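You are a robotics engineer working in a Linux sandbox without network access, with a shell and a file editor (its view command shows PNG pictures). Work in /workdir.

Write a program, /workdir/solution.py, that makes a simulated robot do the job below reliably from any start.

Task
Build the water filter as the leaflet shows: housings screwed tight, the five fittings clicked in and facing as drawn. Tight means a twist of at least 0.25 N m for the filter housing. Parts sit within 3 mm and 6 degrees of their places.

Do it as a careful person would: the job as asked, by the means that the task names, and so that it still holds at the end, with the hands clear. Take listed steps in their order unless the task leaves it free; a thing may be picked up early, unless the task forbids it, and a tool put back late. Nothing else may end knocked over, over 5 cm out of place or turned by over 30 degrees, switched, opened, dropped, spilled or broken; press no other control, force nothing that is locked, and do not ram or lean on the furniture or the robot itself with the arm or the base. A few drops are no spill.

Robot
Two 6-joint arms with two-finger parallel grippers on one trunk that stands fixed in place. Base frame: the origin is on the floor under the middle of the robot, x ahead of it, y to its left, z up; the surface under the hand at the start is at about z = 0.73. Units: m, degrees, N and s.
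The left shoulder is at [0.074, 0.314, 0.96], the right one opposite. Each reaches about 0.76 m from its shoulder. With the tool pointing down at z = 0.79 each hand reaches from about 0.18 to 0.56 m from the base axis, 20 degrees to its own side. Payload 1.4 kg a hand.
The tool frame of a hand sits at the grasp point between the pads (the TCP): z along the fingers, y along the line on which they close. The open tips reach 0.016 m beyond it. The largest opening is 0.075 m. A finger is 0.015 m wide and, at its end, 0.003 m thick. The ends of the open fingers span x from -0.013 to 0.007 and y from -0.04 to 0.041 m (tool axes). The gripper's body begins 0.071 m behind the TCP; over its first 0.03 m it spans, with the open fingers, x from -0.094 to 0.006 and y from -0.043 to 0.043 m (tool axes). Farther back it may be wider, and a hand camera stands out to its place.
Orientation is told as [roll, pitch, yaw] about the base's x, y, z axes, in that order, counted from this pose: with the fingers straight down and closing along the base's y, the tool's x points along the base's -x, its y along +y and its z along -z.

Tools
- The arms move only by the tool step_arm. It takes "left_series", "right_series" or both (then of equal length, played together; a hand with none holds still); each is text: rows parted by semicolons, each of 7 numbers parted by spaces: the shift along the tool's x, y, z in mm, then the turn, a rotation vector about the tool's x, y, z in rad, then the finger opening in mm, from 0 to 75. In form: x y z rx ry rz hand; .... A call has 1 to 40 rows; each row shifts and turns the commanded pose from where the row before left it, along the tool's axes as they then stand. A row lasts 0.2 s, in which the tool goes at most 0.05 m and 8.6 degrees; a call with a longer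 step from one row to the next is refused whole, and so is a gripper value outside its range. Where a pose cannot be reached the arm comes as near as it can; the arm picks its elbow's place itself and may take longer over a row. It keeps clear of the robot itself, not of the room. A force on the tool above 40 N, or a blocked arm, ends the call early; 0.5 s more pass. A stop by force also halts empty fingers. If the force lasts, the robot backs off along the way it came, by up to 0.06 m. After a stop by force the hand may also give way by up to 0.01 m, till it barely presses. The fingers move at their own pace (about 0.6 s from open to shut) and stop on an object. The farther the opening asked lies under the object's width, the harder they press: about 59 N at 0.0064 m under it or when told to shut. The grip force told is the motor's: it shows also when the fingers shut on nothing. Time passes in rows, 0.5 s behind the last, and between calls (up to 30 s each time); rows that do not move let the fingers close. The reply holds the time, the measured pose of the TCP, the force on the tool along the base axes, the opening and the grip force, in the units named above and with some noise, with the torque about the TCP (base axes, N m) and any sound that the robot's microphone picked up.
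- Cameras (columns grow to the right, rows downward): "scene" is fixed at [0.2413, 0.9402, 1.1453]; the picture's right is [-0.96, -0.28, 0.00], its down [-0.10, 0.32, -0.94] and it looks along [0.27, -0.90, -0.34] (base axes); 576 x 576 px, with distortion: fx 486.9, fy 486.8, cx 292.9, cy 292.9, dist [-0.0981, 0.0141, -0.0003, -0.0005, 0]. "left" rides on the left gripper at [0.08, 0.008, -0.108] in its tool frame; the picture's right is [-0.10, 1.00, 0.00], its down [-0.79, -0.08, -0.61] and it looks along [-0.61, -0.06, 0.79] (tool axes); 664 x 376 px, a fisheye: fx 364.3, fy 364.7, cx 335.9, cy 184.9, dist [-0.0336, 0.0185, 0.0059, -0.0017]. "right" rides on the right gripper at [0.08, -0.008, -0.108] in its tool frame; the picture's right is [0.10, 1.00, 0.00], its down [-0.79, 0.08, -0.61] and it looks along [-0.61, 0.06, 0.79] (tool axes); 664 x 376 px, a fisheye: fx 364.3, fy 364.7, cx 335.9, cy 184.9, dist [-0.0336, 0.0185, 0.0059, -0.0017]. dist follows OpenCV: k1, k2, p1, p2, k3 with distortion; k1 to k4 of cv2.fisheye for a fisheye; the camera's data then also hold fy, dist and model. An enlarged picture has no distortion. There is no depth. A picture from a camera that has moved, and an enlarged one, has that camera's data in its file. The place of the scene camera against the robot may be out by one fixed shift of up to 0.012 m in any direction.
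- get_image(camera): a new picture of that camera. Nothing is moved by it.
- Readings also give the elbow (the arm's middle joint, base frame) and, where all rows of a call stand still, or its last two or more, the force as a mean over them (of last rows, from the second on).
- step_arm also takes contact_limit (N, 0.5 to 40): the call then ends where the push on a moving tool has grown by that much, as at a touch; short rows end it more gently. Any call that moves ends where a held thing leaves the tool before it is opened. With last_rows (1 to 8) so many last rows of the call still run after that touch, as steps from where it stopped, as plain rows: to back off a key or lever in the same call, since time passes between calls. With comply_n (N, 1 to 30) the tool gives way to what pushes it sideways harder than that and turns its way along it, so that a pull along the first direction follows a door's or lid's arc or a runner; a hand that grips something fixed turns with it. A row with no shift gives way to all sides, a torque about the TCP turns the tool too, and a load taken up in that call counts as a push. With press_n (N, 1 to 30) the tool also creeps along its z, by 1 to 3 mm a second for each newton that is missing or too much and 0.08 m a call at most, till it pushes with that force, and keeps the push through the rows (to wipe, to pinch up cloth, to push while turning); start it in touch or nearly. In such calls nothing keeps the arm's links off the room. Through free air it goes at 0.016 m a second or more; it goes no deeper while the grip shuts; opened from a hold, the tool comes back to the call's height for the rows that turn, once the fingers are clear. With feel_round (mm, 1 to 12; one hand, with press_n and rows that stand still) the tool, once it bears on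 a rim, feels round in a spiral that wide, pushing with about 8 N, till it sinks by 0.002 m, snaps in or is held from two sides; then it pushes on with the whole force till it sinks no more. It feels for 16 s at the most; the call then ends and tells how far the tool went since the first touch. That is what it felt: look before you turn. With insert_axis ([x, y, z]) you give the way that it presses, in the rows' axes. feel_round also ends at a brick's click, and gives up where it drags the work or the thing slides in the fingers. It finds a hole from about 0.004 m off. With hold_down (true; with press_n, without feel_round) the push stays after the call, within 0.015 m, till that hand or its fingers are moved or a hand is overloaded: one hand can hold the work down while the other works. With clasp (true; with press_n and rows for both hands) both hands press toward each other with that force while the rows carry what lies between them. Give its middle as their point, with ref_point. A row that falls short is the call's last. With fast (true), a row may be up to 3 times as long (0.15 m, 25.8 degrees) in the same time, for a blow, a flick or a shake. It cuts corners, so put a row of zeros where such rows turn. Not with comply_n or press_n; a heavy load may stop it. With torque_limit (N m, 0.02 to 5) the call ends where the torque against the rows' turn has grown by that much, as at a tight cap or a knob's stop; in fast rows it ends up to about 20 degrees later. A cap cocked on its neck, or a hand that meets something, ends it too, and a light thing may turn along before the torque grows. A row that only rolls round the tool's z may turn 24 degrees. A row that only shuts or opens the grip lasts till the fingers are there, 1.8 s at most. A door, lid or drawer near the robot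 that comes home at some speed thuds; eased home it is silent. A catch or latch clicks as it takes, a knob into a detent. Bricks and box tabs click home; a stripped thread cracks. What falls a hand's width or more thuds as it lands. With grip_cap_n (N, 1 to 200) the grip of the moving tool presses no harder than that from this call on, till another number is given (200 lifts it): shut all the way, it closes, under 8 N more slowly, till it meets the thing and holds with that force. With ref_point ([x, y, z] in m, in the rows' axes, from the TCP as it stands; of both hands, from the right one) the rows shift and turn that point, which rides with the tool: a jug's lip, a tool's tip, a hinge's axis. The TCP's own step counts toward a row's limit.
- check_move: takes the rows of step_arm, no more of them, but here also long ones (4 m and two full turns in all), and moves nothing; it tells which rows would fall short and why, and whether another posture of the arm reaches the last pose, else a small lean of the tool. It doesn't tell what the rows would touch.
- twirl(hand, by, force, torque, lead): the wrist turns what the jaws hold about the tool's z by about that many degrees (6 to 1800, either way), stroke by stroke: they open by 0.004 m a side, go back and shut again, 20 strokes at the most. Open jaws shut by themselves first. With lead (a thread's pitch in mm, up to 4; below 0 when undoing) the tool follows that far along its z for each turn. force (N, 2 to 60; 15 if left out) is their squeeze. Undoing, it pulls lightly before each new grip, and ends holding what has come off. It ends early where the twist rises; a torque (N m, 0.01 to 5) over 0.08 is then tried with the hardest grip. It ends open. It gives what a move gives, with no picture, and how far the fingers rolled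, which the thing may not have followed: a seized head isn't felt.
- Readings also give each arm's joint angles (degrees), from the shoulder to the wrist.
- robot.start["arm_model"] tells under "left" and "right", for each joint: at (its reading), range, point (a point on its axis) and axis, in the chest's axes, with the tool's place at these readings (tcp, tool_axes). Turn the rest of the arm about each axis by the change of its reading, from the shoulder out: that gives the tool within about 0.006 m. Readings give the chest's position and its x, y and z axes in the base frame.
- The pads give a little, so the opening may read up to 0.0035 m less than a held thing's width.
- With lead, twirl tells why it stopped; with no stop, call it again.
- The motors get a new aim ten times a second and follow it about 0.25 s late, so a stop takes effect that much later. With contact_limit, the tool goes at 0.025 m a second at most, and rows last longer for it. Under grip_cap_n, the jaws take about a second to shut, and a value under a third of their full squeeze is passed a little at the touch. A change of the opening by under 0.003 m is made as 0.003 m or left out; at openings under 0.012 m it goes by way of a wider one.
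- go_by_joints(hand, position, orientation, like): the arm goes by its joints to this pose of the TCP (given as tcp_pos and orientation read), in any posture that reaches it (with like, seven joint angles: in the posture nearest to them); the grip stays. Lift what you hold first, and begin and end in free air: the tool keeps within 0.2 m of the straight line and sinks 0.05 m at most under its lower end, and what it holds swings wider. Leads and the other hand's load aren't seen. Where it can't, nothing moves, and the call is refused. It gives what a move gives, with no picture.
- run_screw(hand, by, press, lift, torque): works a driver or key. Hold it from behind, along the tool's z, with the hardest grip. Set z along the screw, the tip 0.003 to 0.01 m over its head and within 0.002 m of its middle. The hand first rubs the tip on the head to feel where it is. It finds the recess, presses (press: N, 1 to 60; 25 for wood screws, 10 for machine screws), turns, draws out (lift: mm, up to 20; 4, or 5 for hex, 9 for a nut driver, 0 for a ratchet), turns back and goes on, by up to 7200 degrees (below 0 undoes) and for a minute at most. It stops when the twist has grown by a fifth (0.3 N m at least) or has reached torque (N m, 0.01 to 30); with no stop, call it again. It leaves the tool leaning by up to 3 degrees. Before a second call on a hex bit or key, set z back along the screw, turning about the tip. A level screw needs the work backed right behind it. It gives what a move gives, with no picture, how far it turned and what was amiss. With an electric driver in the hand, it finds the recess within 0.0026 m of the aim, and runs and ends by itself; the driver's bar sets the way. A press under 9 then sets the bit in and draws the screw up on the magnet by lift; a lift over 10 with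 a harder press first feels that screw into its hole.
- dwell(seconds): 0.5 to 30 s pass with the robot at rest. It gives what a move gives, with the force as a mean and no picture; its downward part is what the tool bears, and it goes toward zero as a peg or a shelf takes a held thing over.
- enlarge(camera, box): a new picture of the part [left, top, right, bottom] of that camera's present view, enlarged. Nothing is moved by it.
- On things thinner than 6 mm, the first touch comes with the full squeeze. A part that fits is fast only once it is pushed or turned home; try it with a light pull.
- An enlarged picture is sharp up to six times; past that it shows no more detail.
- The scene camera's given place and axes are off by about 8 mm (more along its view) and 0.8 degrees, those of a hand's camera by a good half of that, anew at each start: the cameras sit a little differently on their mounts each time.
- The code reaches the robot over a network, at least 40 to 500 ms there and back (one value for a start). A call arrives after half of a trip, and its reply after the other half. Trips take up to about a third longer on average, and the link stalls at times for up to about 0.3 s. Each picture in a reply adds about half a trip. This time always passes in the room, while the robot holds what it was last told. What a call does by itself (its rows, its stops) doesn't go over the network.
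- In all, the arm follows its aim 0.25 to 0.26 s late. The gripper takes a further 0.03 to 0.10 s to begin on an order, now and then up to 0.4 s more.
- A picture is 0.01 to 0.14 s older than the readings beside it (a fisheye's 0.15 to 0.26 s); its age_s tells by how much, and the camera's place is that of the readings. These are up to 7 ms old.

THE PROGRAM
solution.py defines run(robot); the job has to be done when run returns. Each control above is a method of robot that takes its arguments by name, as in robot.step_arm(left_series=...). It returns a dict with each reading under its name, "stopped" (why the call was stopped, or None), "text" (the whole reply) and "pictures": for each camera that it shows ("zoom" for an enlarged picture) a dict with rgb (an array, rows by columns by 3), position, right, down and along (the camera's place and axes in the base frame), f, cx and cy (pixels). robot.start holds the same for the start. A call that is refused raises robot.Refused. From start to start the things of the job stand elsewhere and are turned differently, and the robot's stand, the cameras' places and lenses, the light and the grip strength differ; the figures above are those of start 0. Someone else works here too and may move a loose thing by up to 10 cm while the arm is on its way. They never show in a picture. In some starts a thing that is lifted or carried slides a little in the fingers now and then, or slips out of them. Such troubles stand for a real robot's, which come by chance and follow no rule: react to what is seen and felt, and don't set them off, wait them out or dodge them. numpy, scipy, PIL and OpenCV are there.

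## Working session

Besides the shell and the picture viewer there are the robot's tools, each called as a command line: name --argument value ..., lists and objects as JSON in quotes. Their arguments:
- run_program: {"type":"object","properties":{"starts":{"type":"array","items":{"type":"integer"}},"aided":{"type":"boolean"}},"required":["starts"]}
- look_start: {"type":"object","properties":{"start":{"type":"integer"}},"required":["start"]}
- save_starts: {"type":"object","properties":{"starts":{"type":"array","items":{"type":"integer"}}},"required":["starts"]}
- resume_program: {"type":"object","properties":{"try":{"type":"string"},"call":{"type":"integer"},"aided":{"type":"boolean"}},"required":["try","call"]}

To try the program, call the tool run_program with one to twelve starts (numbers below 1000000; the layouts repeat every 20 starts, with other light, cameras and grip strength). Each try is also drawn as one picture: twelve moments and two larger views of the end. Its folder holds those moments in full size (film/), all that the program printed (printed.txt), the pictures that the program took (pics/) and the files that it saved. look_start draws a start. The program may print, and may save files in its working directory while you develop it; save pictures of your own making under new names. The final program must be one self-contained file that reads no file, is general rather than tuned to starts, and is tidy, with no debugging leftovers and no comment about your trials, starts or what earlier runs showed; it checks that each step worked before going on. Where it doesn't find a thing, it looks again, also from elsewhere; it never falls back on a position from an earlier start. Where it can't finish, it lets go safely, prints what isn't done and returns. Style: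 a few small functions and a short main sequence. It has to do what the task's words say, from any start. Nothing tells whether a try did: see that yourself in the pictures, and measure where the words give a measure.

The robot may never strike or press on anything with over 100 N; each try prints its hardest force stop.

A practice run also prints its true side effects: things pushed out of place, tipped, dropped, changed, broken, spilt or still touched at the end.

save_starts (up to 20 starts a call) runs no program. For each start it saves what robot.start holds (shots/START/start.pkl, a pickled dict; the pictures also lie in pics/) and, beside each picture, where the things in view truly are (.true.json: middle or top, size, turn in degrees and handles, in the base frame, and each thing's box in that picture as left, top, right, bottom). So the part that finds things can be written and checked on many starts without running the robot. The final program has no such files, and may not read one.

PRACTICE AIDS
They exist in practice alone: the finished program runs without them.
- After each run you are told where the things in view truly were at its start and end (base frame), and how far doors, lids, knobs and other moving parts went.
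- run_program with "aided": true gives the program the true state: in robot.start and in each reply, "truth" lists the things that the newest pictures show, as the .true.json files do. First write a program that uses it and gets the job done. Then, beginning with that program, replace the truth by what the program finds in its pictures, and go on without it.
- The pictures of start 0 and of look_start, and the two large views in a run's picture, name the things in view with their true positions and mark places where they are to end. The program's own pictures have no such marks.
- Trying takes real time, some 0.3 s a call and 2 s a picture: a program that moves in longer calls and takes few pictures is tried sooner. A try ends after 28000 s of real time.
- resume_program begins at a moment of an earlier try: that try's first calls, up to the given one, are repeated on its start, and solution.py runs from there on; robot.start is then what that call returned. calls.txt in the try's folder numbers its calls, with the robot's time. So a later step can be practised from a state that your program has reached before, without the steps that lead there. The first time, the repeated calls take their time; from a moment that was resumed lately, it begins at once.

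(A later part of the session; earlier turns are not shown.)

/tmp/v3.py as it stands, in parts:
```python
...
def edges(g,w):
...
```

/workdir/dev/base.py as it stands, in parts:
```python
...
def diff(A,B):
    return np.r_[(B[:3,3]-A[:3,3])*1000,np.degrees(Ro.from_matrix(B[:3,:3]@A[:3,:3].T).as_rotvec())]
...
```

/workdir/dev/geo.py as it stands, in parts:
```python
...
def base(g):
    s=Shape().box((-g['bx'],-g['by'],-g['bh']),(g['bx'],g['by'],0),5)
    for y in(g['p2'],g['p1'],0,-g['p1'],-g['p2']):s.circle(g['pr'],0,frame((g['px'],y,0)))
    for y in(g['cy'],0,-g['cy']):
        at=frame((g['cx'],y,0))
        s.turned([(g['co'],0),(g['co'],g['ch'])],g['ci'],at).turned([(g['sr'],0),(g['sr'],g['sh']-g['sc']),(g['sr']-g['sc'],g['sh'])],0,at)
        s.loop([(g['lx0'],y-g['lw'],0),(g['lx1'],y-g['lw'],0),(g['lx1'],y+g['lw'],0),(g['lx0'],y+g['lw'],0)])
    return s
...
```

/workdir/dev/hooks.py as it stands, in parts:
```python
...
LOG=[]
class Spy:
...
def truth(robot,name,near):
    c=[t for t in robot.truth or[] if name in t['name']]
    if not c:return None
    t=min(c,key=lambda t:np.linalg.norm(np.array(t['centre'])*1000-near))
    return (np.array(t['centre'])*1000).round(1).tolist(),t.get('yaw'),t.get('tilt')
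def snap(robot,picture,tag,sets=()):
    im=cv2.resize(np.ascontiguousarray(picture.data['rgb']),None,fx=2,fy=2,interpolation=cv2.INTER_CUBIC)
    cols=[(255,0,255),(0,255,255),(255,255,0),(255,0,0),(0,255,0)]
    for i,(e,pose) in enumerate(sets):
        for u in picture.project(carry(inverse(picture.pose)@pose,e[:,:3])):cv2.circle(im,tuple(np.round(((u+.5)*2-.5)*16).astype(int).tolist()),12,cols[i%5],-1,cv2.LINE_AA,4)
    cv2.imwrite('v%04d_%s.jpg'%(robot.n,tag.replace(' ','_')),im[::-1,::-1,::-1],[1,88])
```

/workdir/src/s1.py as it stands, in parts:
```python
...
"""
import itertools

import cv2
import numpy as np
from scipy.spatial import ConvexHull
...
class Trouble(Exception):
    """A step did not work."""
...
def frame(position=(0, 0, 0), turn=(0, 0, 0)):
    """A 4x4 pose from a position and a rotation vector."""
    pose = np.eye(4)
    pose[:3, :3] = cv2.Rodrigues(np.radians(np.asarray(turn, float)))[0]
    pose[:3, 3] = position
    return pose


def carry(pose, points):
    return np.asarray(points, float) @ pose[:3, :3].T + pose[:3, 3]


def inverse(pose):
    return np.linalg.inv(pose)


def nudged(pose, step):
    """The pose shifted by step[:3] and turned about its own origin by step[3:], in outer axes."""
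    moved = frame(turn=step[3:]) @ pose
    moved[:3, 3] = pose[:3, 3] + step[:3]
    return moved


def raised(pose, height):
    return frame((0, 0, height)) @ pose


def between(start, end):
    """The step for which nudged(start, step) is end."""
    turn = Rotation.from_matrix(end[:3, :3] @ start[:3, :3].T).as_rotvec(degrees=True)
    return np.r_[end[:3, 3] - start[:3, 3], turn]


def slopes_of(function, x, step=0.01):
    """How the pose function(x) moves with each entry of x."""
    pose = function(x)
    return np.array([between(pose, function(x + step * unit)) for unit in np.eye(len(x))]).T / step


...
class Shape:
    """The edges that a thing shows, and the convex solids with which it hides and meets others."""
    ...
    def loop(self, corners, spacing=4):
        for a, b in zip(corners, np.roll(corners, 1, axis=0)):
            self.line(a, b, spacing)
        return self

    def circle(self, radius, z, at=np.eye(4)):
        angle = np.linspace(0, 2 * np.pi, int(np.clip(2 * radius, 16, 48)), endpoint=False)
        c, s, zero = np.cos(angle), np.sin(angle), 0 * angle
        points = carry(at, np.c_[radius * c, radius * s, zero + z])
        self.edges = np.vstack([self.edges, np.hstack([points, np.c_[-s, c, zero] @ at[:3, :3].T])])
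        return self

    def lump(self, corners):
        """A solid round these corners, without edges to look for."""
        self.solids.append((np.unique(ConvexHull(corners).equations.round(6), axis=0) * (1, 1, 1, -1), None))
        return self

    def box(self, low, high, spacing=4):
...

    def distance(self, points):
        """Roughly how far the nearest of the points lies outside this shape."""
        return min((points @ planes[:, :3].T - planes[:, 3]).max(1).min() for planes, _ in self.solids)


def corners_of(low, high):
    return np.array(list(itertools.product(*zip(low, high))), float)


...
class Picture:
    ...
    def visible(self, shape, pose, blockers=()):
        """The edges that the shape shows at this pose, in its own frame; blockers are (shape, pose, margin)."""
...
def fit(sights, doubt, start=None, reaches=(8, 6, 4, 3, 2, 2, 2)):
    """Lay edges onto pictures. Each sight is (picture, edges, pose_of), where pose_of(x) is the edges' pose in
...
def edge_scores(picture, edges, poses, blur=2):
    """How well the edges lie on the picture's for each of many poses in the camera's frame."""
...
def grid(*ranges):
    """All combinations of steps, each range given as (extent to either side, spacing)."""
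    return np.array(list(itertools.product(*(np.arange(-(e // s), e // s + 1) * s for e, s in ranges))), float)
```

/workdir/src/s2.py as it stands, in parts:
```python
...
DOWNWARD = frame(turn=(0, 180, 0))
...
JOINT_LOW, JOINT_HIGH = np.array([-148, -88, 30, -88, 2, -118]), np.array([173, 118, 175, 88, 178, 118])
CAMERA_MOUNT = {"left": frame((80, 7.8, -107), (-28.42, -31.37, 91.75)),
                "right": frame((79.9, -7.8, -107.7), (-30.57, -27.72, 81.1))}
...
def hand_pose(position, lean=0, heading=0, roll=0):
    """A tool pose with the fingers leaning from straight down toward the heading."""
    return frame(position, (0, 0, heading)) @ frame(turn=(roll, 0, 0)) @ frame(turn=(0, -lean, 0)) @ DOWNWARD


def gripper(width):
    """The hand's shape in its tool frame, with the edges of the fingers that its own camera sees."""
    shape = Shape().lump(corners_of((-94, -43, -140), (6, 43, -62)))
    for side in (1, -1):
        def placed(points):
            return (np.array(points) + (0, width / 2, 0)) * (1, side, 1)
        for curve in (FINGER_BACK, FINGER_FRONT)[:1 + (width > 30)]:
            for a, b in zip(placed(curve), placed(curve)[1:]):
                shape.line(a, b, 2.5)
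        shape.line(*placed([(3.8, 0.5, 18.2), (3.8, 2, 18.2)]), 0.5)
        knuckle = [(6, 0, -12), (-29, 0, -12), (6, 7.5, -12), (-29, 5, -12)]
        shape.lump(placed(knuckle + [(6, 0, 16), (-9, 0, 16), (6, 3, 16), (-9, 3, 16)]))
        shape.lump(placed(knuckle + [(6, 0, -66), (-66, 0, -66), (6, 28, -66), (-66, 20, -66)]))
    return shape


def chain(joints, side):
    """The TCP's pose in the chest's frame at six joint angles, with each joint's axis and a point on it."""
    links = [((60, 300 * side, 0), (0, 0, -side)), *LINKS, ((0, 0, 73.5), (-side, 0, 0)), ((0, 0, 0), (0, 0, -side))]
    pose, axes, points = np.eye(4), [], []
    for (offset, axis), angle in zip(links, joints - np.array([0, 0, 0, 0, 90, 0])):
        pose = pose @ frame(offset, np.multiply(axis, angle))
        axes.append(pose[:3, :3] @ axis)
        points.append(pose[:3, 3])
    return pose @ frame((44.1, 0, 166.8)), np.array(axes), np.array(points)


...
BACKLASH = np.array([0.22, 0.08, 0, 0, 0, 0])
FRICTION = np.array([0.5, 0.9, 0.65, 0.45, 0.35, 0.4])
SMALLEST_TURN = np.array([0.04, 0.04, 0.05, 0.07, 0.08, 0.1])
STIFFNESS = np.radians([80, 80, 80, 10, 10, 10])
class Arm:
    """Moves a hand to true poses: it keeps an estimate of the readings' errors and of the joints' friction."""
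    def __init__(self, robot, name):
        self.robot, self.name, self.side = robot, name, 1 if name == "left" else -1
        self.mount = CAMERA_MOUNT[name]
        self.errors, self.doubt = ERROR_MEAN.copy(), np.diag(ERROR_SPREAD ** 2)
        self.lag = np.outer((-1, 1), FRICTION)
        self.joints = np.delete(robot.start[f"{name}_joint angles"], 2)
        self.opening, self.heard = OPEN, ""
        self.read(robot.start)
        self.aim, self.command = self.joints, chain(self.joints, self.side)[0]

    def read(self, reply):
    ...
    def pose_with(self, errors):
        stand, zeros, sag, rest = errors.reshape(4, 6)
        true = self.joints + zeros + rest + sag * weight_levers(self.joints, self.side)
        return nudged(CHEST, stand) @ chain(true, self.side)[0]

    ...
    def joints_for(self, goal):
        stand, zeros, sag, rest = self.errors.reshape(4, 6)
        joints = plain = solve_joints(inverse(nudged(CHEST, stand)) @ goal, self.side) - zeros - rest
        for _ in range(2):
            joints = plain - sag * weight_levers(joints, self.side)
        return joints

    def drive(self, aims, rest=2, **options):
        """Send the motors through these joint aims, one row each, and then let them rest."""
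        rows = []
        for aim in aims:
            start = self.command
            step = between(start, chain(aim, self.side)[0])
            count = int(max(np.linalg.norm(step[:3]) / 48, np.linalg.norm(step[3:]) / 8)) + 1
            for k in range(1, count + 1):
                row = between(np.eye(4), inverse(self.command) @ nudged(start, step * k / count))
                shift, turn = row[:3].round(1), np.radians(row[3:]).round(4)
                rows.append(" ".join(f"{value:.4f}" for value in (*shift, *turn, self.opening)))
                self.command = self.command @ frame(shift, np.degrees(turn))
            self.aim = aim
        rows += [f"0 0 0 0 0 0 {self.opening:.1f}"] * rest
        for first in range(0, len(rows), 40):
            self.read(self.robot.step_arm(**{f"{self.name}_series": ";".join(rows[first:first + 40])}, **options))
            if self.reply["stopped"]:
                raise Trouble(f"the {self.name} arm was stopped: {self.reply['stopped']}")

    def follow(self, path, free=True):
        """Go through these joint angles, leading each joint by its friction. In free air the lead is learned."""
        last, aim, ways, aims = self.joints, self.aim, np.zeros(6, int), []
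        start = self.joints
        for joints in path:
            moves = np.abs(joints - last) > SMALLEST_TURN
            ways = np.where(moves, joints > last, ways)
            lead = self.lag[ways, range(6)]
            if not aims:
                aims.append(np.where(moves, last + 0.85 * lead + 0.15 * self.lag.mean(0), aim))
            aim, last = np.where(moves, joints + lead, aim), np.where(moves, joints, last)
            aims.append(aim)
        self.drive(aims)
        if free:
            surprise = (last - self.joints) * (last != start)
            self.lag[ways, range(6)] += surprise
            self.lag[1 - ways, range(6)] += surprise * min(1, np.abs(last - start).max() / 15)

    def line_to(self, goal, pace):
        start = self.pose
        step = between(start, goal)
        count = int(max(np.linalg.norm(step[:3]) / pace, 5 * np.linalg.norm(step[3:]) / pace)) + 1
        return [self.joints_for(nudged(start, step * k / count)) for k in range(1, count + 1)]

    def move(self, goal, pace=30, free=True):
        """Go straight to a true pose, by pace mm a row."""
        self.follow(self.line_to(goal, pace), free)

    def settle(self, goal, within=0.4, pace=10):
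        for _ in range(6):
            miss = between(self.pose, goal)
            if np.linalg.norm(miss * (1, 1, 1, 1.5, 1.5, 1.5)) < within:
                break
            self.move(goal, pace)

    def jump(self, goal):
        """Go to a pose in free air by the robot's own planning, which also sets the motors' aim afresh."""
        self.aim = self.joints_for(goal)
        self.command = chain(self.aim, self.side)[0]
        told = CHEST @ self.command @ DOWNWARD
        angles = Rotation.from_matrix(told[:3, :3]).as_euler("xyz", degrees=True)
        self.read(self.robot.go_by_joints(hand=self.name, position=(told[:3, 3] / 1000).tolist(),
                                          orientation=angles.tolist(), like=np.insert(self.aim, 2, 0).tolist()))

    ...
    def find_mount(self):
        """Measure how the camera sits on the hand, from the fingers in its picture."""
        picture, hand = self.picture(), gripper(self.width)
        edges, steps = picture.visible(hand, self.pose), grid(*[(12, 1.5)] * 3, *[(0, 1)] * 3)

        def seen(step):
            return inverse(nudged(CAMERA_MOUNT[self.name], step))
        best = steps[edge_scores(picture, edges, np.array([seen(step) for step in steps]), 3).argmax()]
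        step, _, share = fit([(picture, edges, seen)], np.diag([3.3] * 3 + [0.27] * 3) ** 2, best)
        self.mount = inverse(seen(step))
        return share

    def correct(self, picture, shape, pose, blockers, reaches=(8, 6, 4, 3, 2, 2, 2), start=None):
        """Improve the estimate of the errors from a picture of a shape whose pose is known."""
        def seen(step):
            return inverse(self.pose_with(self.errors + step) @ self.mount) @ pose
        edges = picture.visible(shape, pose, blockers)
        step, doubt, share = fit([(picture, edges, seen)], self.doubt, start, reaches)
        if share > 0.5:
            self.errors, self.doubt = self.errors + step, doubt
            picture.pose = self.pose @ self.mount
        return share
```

View /tmp/m.png

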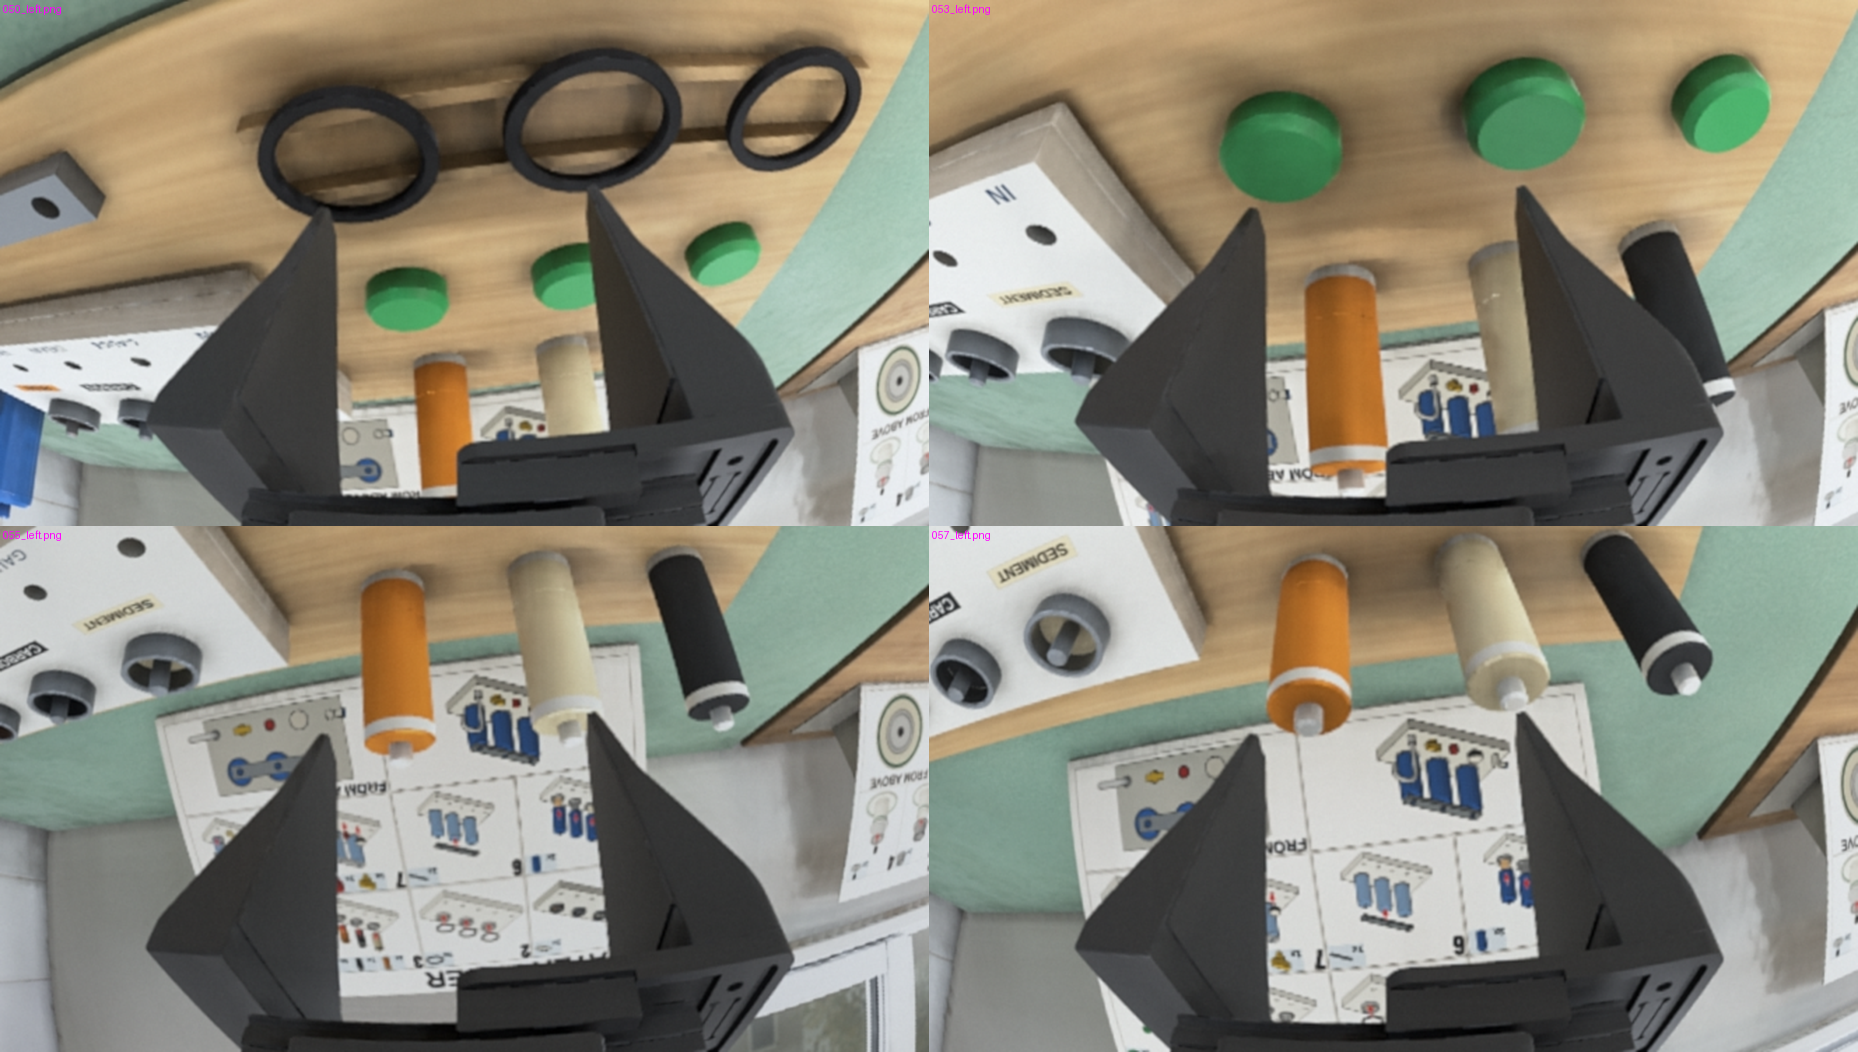

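```bash
cd /workdir && python3 - <<'E'
s=open('src/s1.py').read()
s=s.replace("import itertools\n","import itertools\nfrom dataclasses import dataclass\nfrom functools import cached_property, lru_cache\n")
old=s[s.index("    def distance(self, points):"):s.index("def corners_of")]
s=s.replace(old,'''    def distances(self, points):
        """Roughly how far each point lies outside this shape."""
        return np.min([(points @ planes[:, :3].T - planes[:, 3]).max(1) for planes, _ in self.solids], axis=0)

    @cached_property
    def skin(self):
        """Points that cover the surface."""
        points = grid((90, 6), (150, 6), (90, 6)) + (0, 0, 59)
        return np.vstack([self.edges[:, :3], points[np.abs(self.distances(points) + 3) < 3.1]])


''')
open('src/s1.py','w').write(s)
s=open('src/s2.py').read()
old=s[s.index("    def follow(self"):s.index("    def jump(self")]
s=s.replace(old,'''    def follow(self, path, free=True):
        """Go through these joint angles, leading each joint by its friction. In free air the lead is learned,
        and the motors are eased at the end so that nothing creeps."""
        last, ways, aims = self.joints, np.zeros(6), []
        for joints in path:
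            moves = np.abs(joints - last) > SMALLEST_TURN
            ways = np.where(moves, np.sign(joints - last), ways)
            aims = aims or [last + self.bias + 0.9 * ways * self.friction]
            last = np.where(moves, joints, last)
            aims.append(last + self.bias + ways * self.friction)
        self.drive(aims + [aims[-1]] * 2 + [last + self.bias] * free, rest=0)
        if free:
            surprise = np.clip(last - self.joints, -0.8, 0.8) * np.abs(ways)
            self.bias = self.bias + 0.5 * surprise
            self.friction = np.clip(self.friction + 0.12 * ways * surprise, 0.5 * FRICTION, 2 * FRICTION)

    def path(self, poses, pace):
        """Joint angles along straight lines through these true poses, pace mm apart."""
        path = []
        for start, goal in zip(poses, poses[1:]):
            step = between(start, goal)
            count = int(max(np.linalg.norm(step[:3]), 5 * np.linalg.norm(step[3:])) / pace) + 1
            path += [self.joints_for(nudged(start, step * k / count)) for k in range(1, count + 1)]
        return path

    def move(self, *goals, pace=25, free=True):
        self.follow(self.path([self.pose, *goals], pace), free)

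    def lower(self, goal, height=12, beyond=0, free=True):
        """Come down onto a pose exactly, and go on by beyond. Joints stick and jump over small angles,
        so each is given a run-up."""
        top = raised(goal, height)
        down = [self.joints_for(top), *self.path([top, goal], max(3.1, height / 10))]
        travel = down[-1] - down[0]
        ways = np.where(np.abs(travel) > 0.3, np.sign(travel), 1)
        extra = ways * np.maximum(RUN_UP - ways * travel, 0)
        path = self.path([self.pose, top], 12)[:-1]
        path += [joints - extra * left for joints, left in zip(down, np.linspace(1, 0, len(down)))]
        self.follow(path + (self.path([goal, raised(goal, -beyond)], 3.1) if beyond else []), free)

    def turning(self, point, force, torque=(0, 0, 0)):
        """How far the motors' aims must lead for the hand to put this force (N) and torque (N m) on a point."""
        pose, axes, points = chain(self.joints, self.side)
        into = pose @ inverse(self.pose)
        force, torque = into[:3, :3] @ force, into[:3, :3] @ torque
        return ((np.cross(carry(into, point) - points, force) / 1000 + torque) * axes).sum(1) / STIFFNESS

    def ease(self):
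        """Take the strain off the motors where the hand stands."""
        self.drive(np.linspace(self.aim, self.joints + self.bias, 4)[1:], rest=1)

''')
s=s.replace("        self.lag = np.outer((-1, 1), FRICTION)\n","        self.bias, self.friction = np.zeros(6), FRICTION\n")
s=s.replace("FRICTION = np.array([0.5, 0.9, 0.65, 0.45, 0.35, 0.4])","FRICTION = np.array([0.42, 0.88, 0.6, 0.5, 0.4, 0.25])\nRUN_UP = np.array([0.9, 1, 1, 1, 1.2, 1])")
s=s.replace("def gripper(width):","@lru_cache\ndef gripper(width):")
s=s.replace('''    shape = Shape().lump(corners_of((-94, -43, -140), (6, 43, -62)))
''','''    shape = Shape().lump(corners_of((-94, -43, -200), (6, 43, -62)))
''')
s=s.replace('''def chain(joints''','''CAMERA_BODY = Shape().lump(corners_of((6, -28, -130), (98, 28, -104)))


def chain(joints''')
open('src/s2.py','w').write(s)
E
cat > src/s3.py <<'E'
# ---------------------------------------------------------------- the parts

COLLARS = [frame((34.5, y, 0)) for y in (85, 0, -85)]
PORTS = [frame((-45.5, y, 0)) for y in (122, 60, 0, -60, -122)]
BOARD = -30


def base_shape():
    shape = Shape().box((-77.5, -145, -26.5), (77.5, 145, 0), 5)
    for at in PORTS:
        shape.circle(6.2, 0, at)
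    for at in COLLARS:
        shape.turned([(22.85, 0), (22.85, 13.5)], 19.3, at).turned([(5.4, 0), (5.4, 22.5), (3.9, 24)], at=at)
        shape.loop(carry(at, [(-49.8, -27.2, 0), (-37.6, -27.2, 0), (-37.6, 27.2, 0), (-49.8, 27.2, 0)]))
    return shape


def brace_shape():
    shape = Shape().box((-14, -105, 0), (14, 105, 12))
    for y in (-85, 0, 85):
        shape.circle(6.8, 12, frame((0, y, 0)))
    return shape


def tap_shape():
    shape = Shape().turned([(9.6, 2), (9.6, 25.2)])
    bend = [(0, 32.2 * (np.cos(a) - 1), 103.7 + 32.2 * np.sin(a)) for a in np.linspace(0, np.pi, 9)]
    pipe = np.array([(0, 0, 25.2), *bend, (0, -64.4, 94)])
    for start, way in zip(pipe, np.diff(pipe, axis=0)):
        at = frame(start, (np.degrees(np.arctan2(-way[1], way[2])), 0, 0))
        shape.turned([(5.1, 0), (5.1, np.linalg.norm(way))], at=at, rims=False)
    return shape


def elbow_shape():
    nozzle = [(7.2, 10), (7.2, 24.1), (7.8, 24.1), (7.8, 28.9)]
    return Shape().turned([(9.8, 2), (9.8, 32)]).turned(nozzle, at=frame((0, 0, 23.6), (-90, 0, 0)))


@dataclass
class Kind:
    shape: Shape
    width: float
    grip: tuple
    squeeze: float
    seat: float
    mouth: float
    stands: float = 0


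RING = Kind(Shape().turned([(28.5, 0), (28.5, 5)], 23.8), 57, (-7, 0, 11), 4, 0, 13.5, 8)
CARTRIDGE = Kind(Shape().turned([(17, 0), (17, 91.5), (5, 91.5), (5, 102)]), 34, (-4, 0, 64), 25, 0, 24)
CAP = Kind(Shape().turned([(20, 0), (20, 11), (17, 15)]), 40, (-6, 0, 17.5), 20, 91.5, 102)
HOUSING = Kind(Shape().turned([(27, 0), (27, 114), (20, 118.4), (5.7, 118.4), (5.7, 132)]), 54, (0, 0, 100), 30, 5, 107)
BRACE = Kind(brace_shape(), 28, (0, 0, 17), 40, 123, 137)
GAUGE = Kind(Shape().turned([(18.5, 11.1), (18.5, 26.7)]).circle(16.9, 26.7), 37, (0, 0, 25), 40, 0, 12, 14)
DRAIN = Kind(Shape().turned([(10.8, 2.6), (10.8, 19.3), (9.5, 20.3)]), 21.6, (0, 0, 20), 40, 0, 12, 14)
VALVE = Kind(Shape().turned([(10.5, 2), (10.5, 10.5)]).box((-5.1, -18.5, 11.2), (5.1, 18.5, 25.8), 2.5), 37, (0, 0, 24), 40, 0, 12, 14)
TAP = Kind(tap_shape(), 19.2, (0, 0, 22), 40, 0, 12, 14)
ELBOW = Kind(elbow_shape(), 19.6, (0, 0, 22), 40, 0, 12, 14)
BASE = base_shape()


class Part:
    def __init__(self, name, kind, socket, pose=None):
        self.name, self.kind, self.shape, self.socket, self.pose = name, kind, kind.shape, socket, pose


E
cat > src/s4.py <<'E'
# ---------------------------------------------------------------- the bench


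class Bench:
    """What is known of the base, the parts and the two hands."""

    def __init__(self, robot):
        self.left, self.right = self.arms = Arm(robot, "left"), Arm(robot, "right")
        self.base, self.parts = None, []
        self.held = {}

    def pose_of(self, part):
        for arm, (held, grip) in self.held.items():
            if held is part:
                return arm.pose @ grip
        return part.pose

    def blockers(self, but=None):
        things = [(part.shape, self.pose_of(part), 1) for part in self.parts if part is not but]
        things += [(gripper(round(arm.width)), arm.pose, 2) for arm in self.arms]
        return things + [(BASE, self.base, -0.4)] * (but is not None)

    def look(self, arm):
        """A picture, with which the arm also finds its own place against the base."""
        picture = arm.picture()
        picture.share = arm.correct(picture, BASE, self.base, self.blockers())
        return picture

    def measure(self, part, pictures, spread, axes=np.eye(3), reaches=(10, 8, 6, 4, 3, 2, 2, 2)):
        """The part's pose as the pictures show it, and the share of its edges that were met."""
        pose, centre = self.pose_of(part), frame(part.kind.grip)
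        turned = np.kron(np.eye(2), axes)
        doubt = turned @ np.diag(spread) ** 2 @ turned.T

        def moved(step):
            return nudged(pose @ centre, step) @ inverse(centre)
        step = None
        for stage in (reaches, reaches[-3:]):
            sights = [(picture, picture.visible(part.shape, pose if step is None else moved(step), self.blockers(part)),
                       lambda step, picture=picture: inverse(picture.pose) @ moved(step)) for picture in pictures]
            step, _, share = fit(sights, doubt, step, stage)
        return moved(step), share

    def cloud(self, but=()):
        parts = [carry(self.pose_of(part), part.shape.skin) for part in self.parts if part not in but]
        return np.vstack(parts + [carry(self.base, BASE.skin)])

    def room(self, arm, pose, cloud, width):
        """How near the hand at this pose, and what it holds, come to the points of the cloud or the board."""
        points = carry(inverse(pose), cloud)
        points = points[np.linalg.norm(points - (0, 0, -40), axis=1) < 210]
        solids = [(gripper(round(width)), np.eye(4)), (CAMERA_BODY, np.eye(4))]
        lows = [carry(pose, [(6, 0, 16), (98, -28, -104), (98, 28, -104)])]
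        if arm in self.held:
            part, grip = self.held[arm]
            solids.append((part.shape, grip))
            lows.append(carry(pose @ grip, part.shape.edges[:, :3]))
        gaps = [shape.distances(carry(inverse(at), points)).min(initial=99) for shape, at in solids]
        return min(*gaps, np.vstack(lows)[:, 2].min() - self.base[2, 3] - BOARD - 10)

    def travel(self, arm, goal):
        """Take the hand to a pose over and round whatever is in the way."""
        start, cloud = arm.pose, self.cloud([part for part, _ in self.held.values()])
        width = max(arm.width, arm.opening)
        least = min(20, *(self.room(arm, pose, cloud, width) - 2 for pose in (start, goal)))
        low = min(start[2, 3], goal[2, 3])
        for rise, back in sorted(itertools.product(range(0, 241, 20), range(0, 201, 40)), key=sum):
            ends = [frame((-back, 0, max(0, low + rise - pose[2, 3]))) @ pose for pose in (start, goal)]
            route = [start, *ends, goal]
            if all(reachable(joints, 0) for joints in arm.path(route, 40)) and all(
                    self.room(arm, pose, cloud, width) > least for pose in along(route, 12)):
                return arm.move(*route[1:])
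        raise Trouble(f"no free way for the {arm.name} hand")


def reachable(joints, margin):
    return np.all((joints > JOINT_LOW + margin) & (joints < JOINT_HIGH - margin))


def along(poses, pace):
    for start, goal in zip(poses, poses[1:]):
        step = between(start, goal)
        count = int(np.ceil(max(np.linalg.norm(step[:3]), 5 * np.linalg.norm(step[3:])) / pace))
        for k in range(1, count + 1):
            yield nudged(start, step * k / count)


E
python3 - <<'E'
s=open('/workdir/src/s2.py').read()
old=s[s.index("        path = []\n        for start, goal"):s.index("    def move(self")]
s=s.replace(old,"        return [self.joints_for(pose) for pose in along(poses, pace)]\n\n")
s=s.replace("int(max(np.linalg.norm(step[:3]) / 48","int(max(np.linalg.norm(step[:3]) / 48")
s=s.replace("gripper(self.width)","gripper(round(self.width, 1))")
s=s.replace("if share > 0.5:","if share > 0.5 and len(edges) > 40:")
open('/workdir/src/s2.py','w').write(s)
E
cat > dev/common.py <<'E'
import os
def first(b,a):
    a.jump(hand_pose((370,55+a.side*60,950),0,-a.side*15));a.drive([],2)
    print('mount %.2f'%a.find_mount(),between(CAMERA_MOUNT[a.name],a.mount))
    p=a.picture();BP=b.base;blk=[(gripper(75),a.pose,2)];E=p.visible(BASE,BP,blk)
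    steps=grid((0,1),(0,1),(0,1),(9,.7),(9,.7),(6,2))
    sc=edge_scores(p,E[::3],np.array([inverse(p.pose@frame(turn=s[3:]))@BP for s in steps]),3)
    want=between(p.pose,p.pose@frame(turn=steps[sc.argmax()][3:]))
    S=slopes_of(lambda e:a.pose_with(e)@a.mount,a.errors);x=a.doubt@S.T@np.linalg.solve(S@a.doubt@S.T,want)
    p.pose=a.pose_with(a.errors+x)@a.mount
    print('first %.2f'%a.correct(p,BASE,BP,[(gripper(75),p.pose@inverse(a.mount),2)],(14,12,10,8,6,4,3,2,2),x))
def known(b):
    b.base=frame((532.5,55,775));P=b.parts
    for i,y in enumerate((267,345,423)):P.append(Part('ring%d'%i,RING,COLLARS[i],frame((395,y,753))))
    for i,(n,y) in enumerate((('sediment',345),('carbon',425),('resin',265))):P.append(Part(n,CARTRIDGE,COLLARS[i],frame((595,y,745))))
    for i,y in enumerate((265,345,425)):P.append(Part('cap%d'%i,CAP,COLLARS[i],frame((495,y,745))))
    for i,y in enumerate((-155,-240,-325)):P.append(Part('housing%d'%i,HOUSING,COLLARS[i],frame((595,y,745))))
    P.append(Part('brace',BRACE,COLLARS[1],frame((380,55,745))))
    for n,k,i,x,y in(('gauge',GAUGE,1,385,-265),('drain',DRAIN,2,385,-140),('valve',VALVE,3,385,-200),('elbow',ELBOW,0,385,-330),('tap',TAP,4,478,-175)):P.append(Part(n,k,PORTS[i],frame((x,y,759))))
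KINDS={k:v for k,v in list(globals().items()) if isinstance(v,Kind)}
def save(b,tag):
    r=b.left.robot
    st=dict(base=b.base,arms=[{k:v for k,v in a.__dict__.items() if k!='robot'} for a in b.arms],parts={p.name:{k:v for k,v in p.__dict__.items() if k not in('kind','shape')} for p in b.parts},held={a.name:(p.name,g) for a,(p,g) in b.held.items()},n=r.n)
    pickle.dump(st,open('state_%s.pkl'%tag,'wb'));print('SAVED',tag,r.n)
def load(b,path):
    st=pickle.load(open('/workdir/runs/'+path,'rb'));known(b);b.base=st['base'];b.left.robot.n=st['n']
    for a,d in zip(b.arms,st['arms']):a.__dict__.update(d)
    for p in b.parts:p.__dict__.update(st['parts'][p.name])
    for h,(n,g) in st['held'].items():b.held[getattr(b,h)]=(named(b,n),g)
def named(b,n):return next(p for p in b.parts if p.name==n)
TN={'rin':'ring','sed':'sediment','car':'carbon','res':'resin','cap':'cap','hou':'housing','bra':'brace','gau':'gauge','dra':'drain','elb':'elbow','val':'valve','tap':'tap'}
def tr(b,part):
    t=truth(b.left.robot,TN[part.name[:3]],b.pose_of(part)[:3,3]);return t
def show(b,pic,tag,part):
    P=b.pose_of(part);snap(b.left.robot,pic,tag,[(pic.visible(BASE,b.base,b.blockers()),b.base),(pic.visible(part.shape,P,b.blockers(part)),P)])
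def pv(P):return between(np.eye(4),P)
E
cat > dev/e7.py <<'E'
def pick(b,a,part,lean,head):
    k=part.kind
    def gp():return frame(part.pose[:3,3])@hand_pose((0,0,0),0,head)@DOWNWARD@hand_pose(k.grip,lean)
    a.opening=min(75,k.width+(13 if k is RING else 30))
    b.travel(a,frame((-20,0,50))@gp());p=b.look(a)
    part.pose,sh=b.measure(part,[p],(5,5,2,.2,.2,3));print(part.name,'seen %.2f base %.2f'%(sh,p.share),pv(part.pose));show(b,p,part.name+'_seen',part)
    a.lower(gp(),40);print('  at grip',between(gp(),a.pose))
    a.grip(0,k.squeeze);a.drive([],5);print('  width',a.width,a.reply[a.name+'_finger_force'],between(gp(),a.pose))
    b.held[a]=(part,inverse(a.pose)@part.pose)
    a.move(raised(a.pose,35),pace=8);regrip(b,a,'lifted')
def regrip(b,a,tag):
    part,g=b.held[a];P=a.pose;p=b.look(a);Q,sh=b.measure(part,[p],(2,1,2,.7,2,.7),a.pose[:3,:3]);b.held[a]=(part,inverse(a.pose)@Q)
    print('  %s base %.2f'%(tag,p.share),between(P,a.pose)[:3],'part %.2f'%sh,between(g,b.held[a][1]),'at',pv(Q),tr(b,part),a.width);show(b,p,part.name+'_'+tag,part)
def hand_for(b,a,P,head):
    part,g=b.held[a];H=inverse(g);z=np.degrees(np.arctan2(-H[0,1],H[1,1]))
    return P@frame(turn=(0,0,head-z))@H
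def place(b,a,head):
    part=b.held[a][0];k=part.kind;S=b.base@part.socket
    at=lambda z:hand_for(b,a,raised(S,z),head)
    b.travel(a,frame((-40,0,0))@at(k.mouth+22));regrip(b,a,'back')
    a.lower(at(k.mouth+5),17);regrip(b,a,'hover')
    for t in range(5):
        a.lower(at(k.mouth),14,5,False);Q=b.pose_of(part);print('  try',between(raised(S,k.mouth),Q)[:3],a.reply[a.name+'_ft_force'])
        if Q[2,3]<S[2,3]+k.mouth-3:break
        regrip(b,a,'blocked')
    end=6 if k is RING else k.seat-3
    a.move(at(end),pace=3,free=False);regrip(b,a,'down');print('  F',a.reply[a.name+'_ft_force'])
    if k is not RING:
        aim=a.joints+a.bias
        for F in(5,10,15):
            a.drive(np.linspace(a.aim,aim+a.turning(b.pose_of(part)[:3,3],(0,0,-F)),4));print('  push',F,pv(b.pose_of(part)),tr(b,part))
    a.ease();part.pose=b.pose_of(part);a.grip(k.width+12);del b.held[a]
    a.move(raised(a.pose,45),pace=8);p=b.look(a);part.pose=raised(S,k.seat)
    Q,sh=b.measure(part,[p],(1,1,3,2,2,1));print('  placed %.2f'%sh,pv(Q),tr(b,part));show(b,p,part.name+'_placed',part)
def run(robot):
    robot=Spy(robot)
    try:
        b=Bench(robot);known(b);a=b.left;first(b,a)
        for g in(hand_pose((440,50,880),10,20),hand_pose((480,55,870),35,-35)):b.travel(a,g);b.look(a)
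        save(b,'0')
        for part,lean,head in zip(b.parts[:9],[28,30,36]*3,[-18,-25,-32]*3):
            pick(b,a,part,lean,0);place(b,a,head);save(b,part.name)
    except Exception:traceback.print_exc()
    pickle.dump(LOG,open('log.pkl','wb'))
E
cat > dev/mk.sh <<'E'
#!/bin/bash
cd /workdir; cat src/s[1-4].py dev/hooks.py dev/common.py "$@" > solution.py; OMP_NUM_THREADS=1 python3 -c "import solution"
E
chmod +x dev/mk.sh; dev/mk.sh dev/e7.py
```

```text
(no output)
```

run_program --starts '[4]' --aided true

```text
start 4: the program ran to its end; ended at 443 s after 223 calls; force stops 0; side effects: none; picture: runs/012_start4/film.png
truly, at the start (base frame, m): sealing ring middle [0.395, 0.267, 0.755], turned -90.0 degrees; sediment cartridge middle [0.595, 0.345, 0.796], turned -90.0 degrees; centring cap middle [0.495, 0.265, 0.752], turned -90.0 degrees; sealing ring middle [0.395, 0.345, 0.755], turned -90.0 degrees; carbon cartridge middle [0.595, 0.425, 0.796], turned -90.0 degrees; centring cap middle [0.495, 0.345, 0.752], turned -90.0 degrees; sealing ring middle [0.395, 0.423, 0.755], turned -90.0 degrees; resin cartridge middle [0.595, 0.265, 0.796], turned -90.0 degrees; centring cap middle [0.495, 0.425, 0.752], turned -90.0 degrees; top brace middle [0.38, 0.055, 0.751], turned -90.0 degrees; filter housing middle [0.595, -0.155, 0.811], turned -90.0 degrees; filter housing middle [0.595, -0.24, 0.811], turned -90.0 degrees; filter housing middle [0.595, -0.325, 0.811], turned -90.0 degrees; inlet elbow middle [0.385, -0.32, 0.77], turned -90.0 degrees; pressure gauge middle [0.385, -0.265, 0.766], turned -90.0 degrees; drain stopper middle [0.385, -0.14, 0.763], turned -90.0 degrees
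truly, at the end (base frame, m): sealing ring middle [0.567, 0.142, 0.787], turned -108.0 degrees; sediment cartridge middle [0.568, 0.14, 0.826], turned -108.0 degrees; centring cap middle [0.568, 0.14, 0.874], turned -108.0 degrees; sealing ring middle [0.572, 0.061, 0.788], turned -114.0 degrees; carbon cartridge middle [0.703, 0.061, 0.747], turned 178.0 degrees; centring cap middle [0.524, 0.075, 0.782], turned -112.0 degrees; sealing ring middle [0.569, -0.031, 0.787], turned -122.0 degrees; resin cartridge middle [0.567, -0.03, 0.826], turned -122.0 degrees; centring cap middle [0.567, -0.029, 0.874], turned -122.0 degrees; top brace middle [0.38, 0.055, 0.751], turned -90.0 degrees; filter housing middle [0.595, -0.155, 0.811], turned -90.0 degrees; filter housing middle [0.595, -0.24, 0.811], turned -90.0 degrees; filter housing middle [0.595, -0.325, 0.811], turned -90.0 degrees; inlet elbow middle [0.385, -0.32, 0.77], turned -90.0 degrees; pressure gauge middle [0.385, -0.265, 0.766], turned -90.0 degrees; drain stopper middle [0.385, -0.14, 0.763], turned -90.0 degrees
9  55.08 880.09   0.09  -2.44 -24.69] ([576.0, 56.0, 888.0], -115.0, 2) 38.699999999999996
  try [-1.    1.86 -7.56] [1.1, 0.8, 1.7]
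  down base 0.79 [-1.29 -1.16 -0.35] part 0.86 [-0.24 -0.1   0.32  0.02 -0.18 -0.01] at [564.9   55.05 863.72  -0.16   0.42 -25.35] ([564.0, 55.0, 871.0], -115.0, 1) 38.699999999999996
  F [3.9, -1.5, 0.0]
  push 5 [551.55  61.79 847.44   0.76   4.22 -25.32] ([551.0, 61.0, 855.0], -115.0, 4)
  push 10 [538.65  68.11 825.93   1.66   8.27 -25.22] ([538.0, 68.0, 833.0], -115.0, 9)
  push 15 [527.09  73.23 805.63   2.42  11.55 -25.19] ([527.0, 73.0, 813.0], -115.0, 12)
  placed 0.09 [566.74  54.3  867.16   0.07  -0.33  -0.07] ([568.0, 140.0, 874.0], -108.0, 0)
SAVED cap1 198
cap2 seen 0.90 base 0.89 [495.86 425.56 745.95  -0.03  -0.08   0.03]
  at grip [-1.43  1.19  0.8  -0.2   0.01  0.27]
  width 38.699999999999996 15.8 [-0.88  1.19  0.9  -0.15 -0.24  0.2 ]
  lifted base 0.96 [-0.11 -1.76 -0.28] part 0.83 [-0.55  1.23 -0.46 -0.21 -0.34  0.08] at [498.1  425.51 783.04   0.16  -0.58  -0.15] ([498.0, 424.0, 790.0], -90.0, 1) 38.699999999999996
  back base 0.94 [0. 0. 0.] part 0.80 [ 0.06  0.01 -0.15  0.08 -0.15 -0.06] at [527.18 -28.69 898.76  -0.24  -0.08 -31.87] ([526.0, -29.0, 906.0], -122.0, 0) 38.699999999999996
  hover base 0.93 [0. 0. 0.] part 0.83 [-0.12 -0.    0.15 -0.02 -0.1   0.02] at [564.56 -33.43 880.09   0.07   0.1  -32.34] ([565.0, -29.0, 886.0], -122.0, 1) 38.699999999999996
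  try [ 0.9  -3.39 -2.31] [0.9, -0.6, 2.1]
  blocked base 0.94 [0. 0. 0.] part 0.80 [ 0.04  0.01 -0.19 -0.08 -0.1   0.06] at [567.78 -33.31 874.82  -0.13  -0.67 -32.31] ([569.0, -29.0, 882.0], -122.0, 0) 38.699999999999996
  try [ 0.69 -2.89 -1.6 ] [0.6, 0.4, 2.5]
  blocked base 0.93 [0. 0. 0.] part 0.83 [-0.02 -0.03  0.12  0.08  0.09 -0.06] at [567.75 -32.97 875.32  -0.26  -0.13 -32.32] ([569.0, -28.0, 882.0], -122.0, 0) 38.699999999999996
  try [ 0.45 -1.74 -6.74] [1.0, -0.2, 2.0]
  down base 0.96 [0. 0. 0.] part 0.80 [ 0.32  0.08 -0.47  0.   -0.01 -0.01] at [568.12 -31.92 867.59  -0.17  -0.72 -32.24] ([568.0, -30.0, 875.0], -122.0, 0) 38.699999999999996
  F [4.4, -3.8, 0.6]
  push 5 [566.69 -31.8  865.22  -0.26  -0.4  -32.36] ([568.0, -29.0, 875.0], -122.0, 0)
  push 10 [566.67 -31.69 864.11  -0.22  -0.26 -32.29] ([568.0, -30.0, 874.0], -122.0, 0)
  push 15 [564.79 -31.02 861.07  -0.15   0.35 -32.4 ] ([568.0, -30.0, 874.0], -122.0, 0)
  placed 0.52 [567.71 -32.36 869.13  -3.03  -1.96  -0.15] ([567.0, -29.0, 874.0], -122.0, 0)
SAVED cap2 223
```

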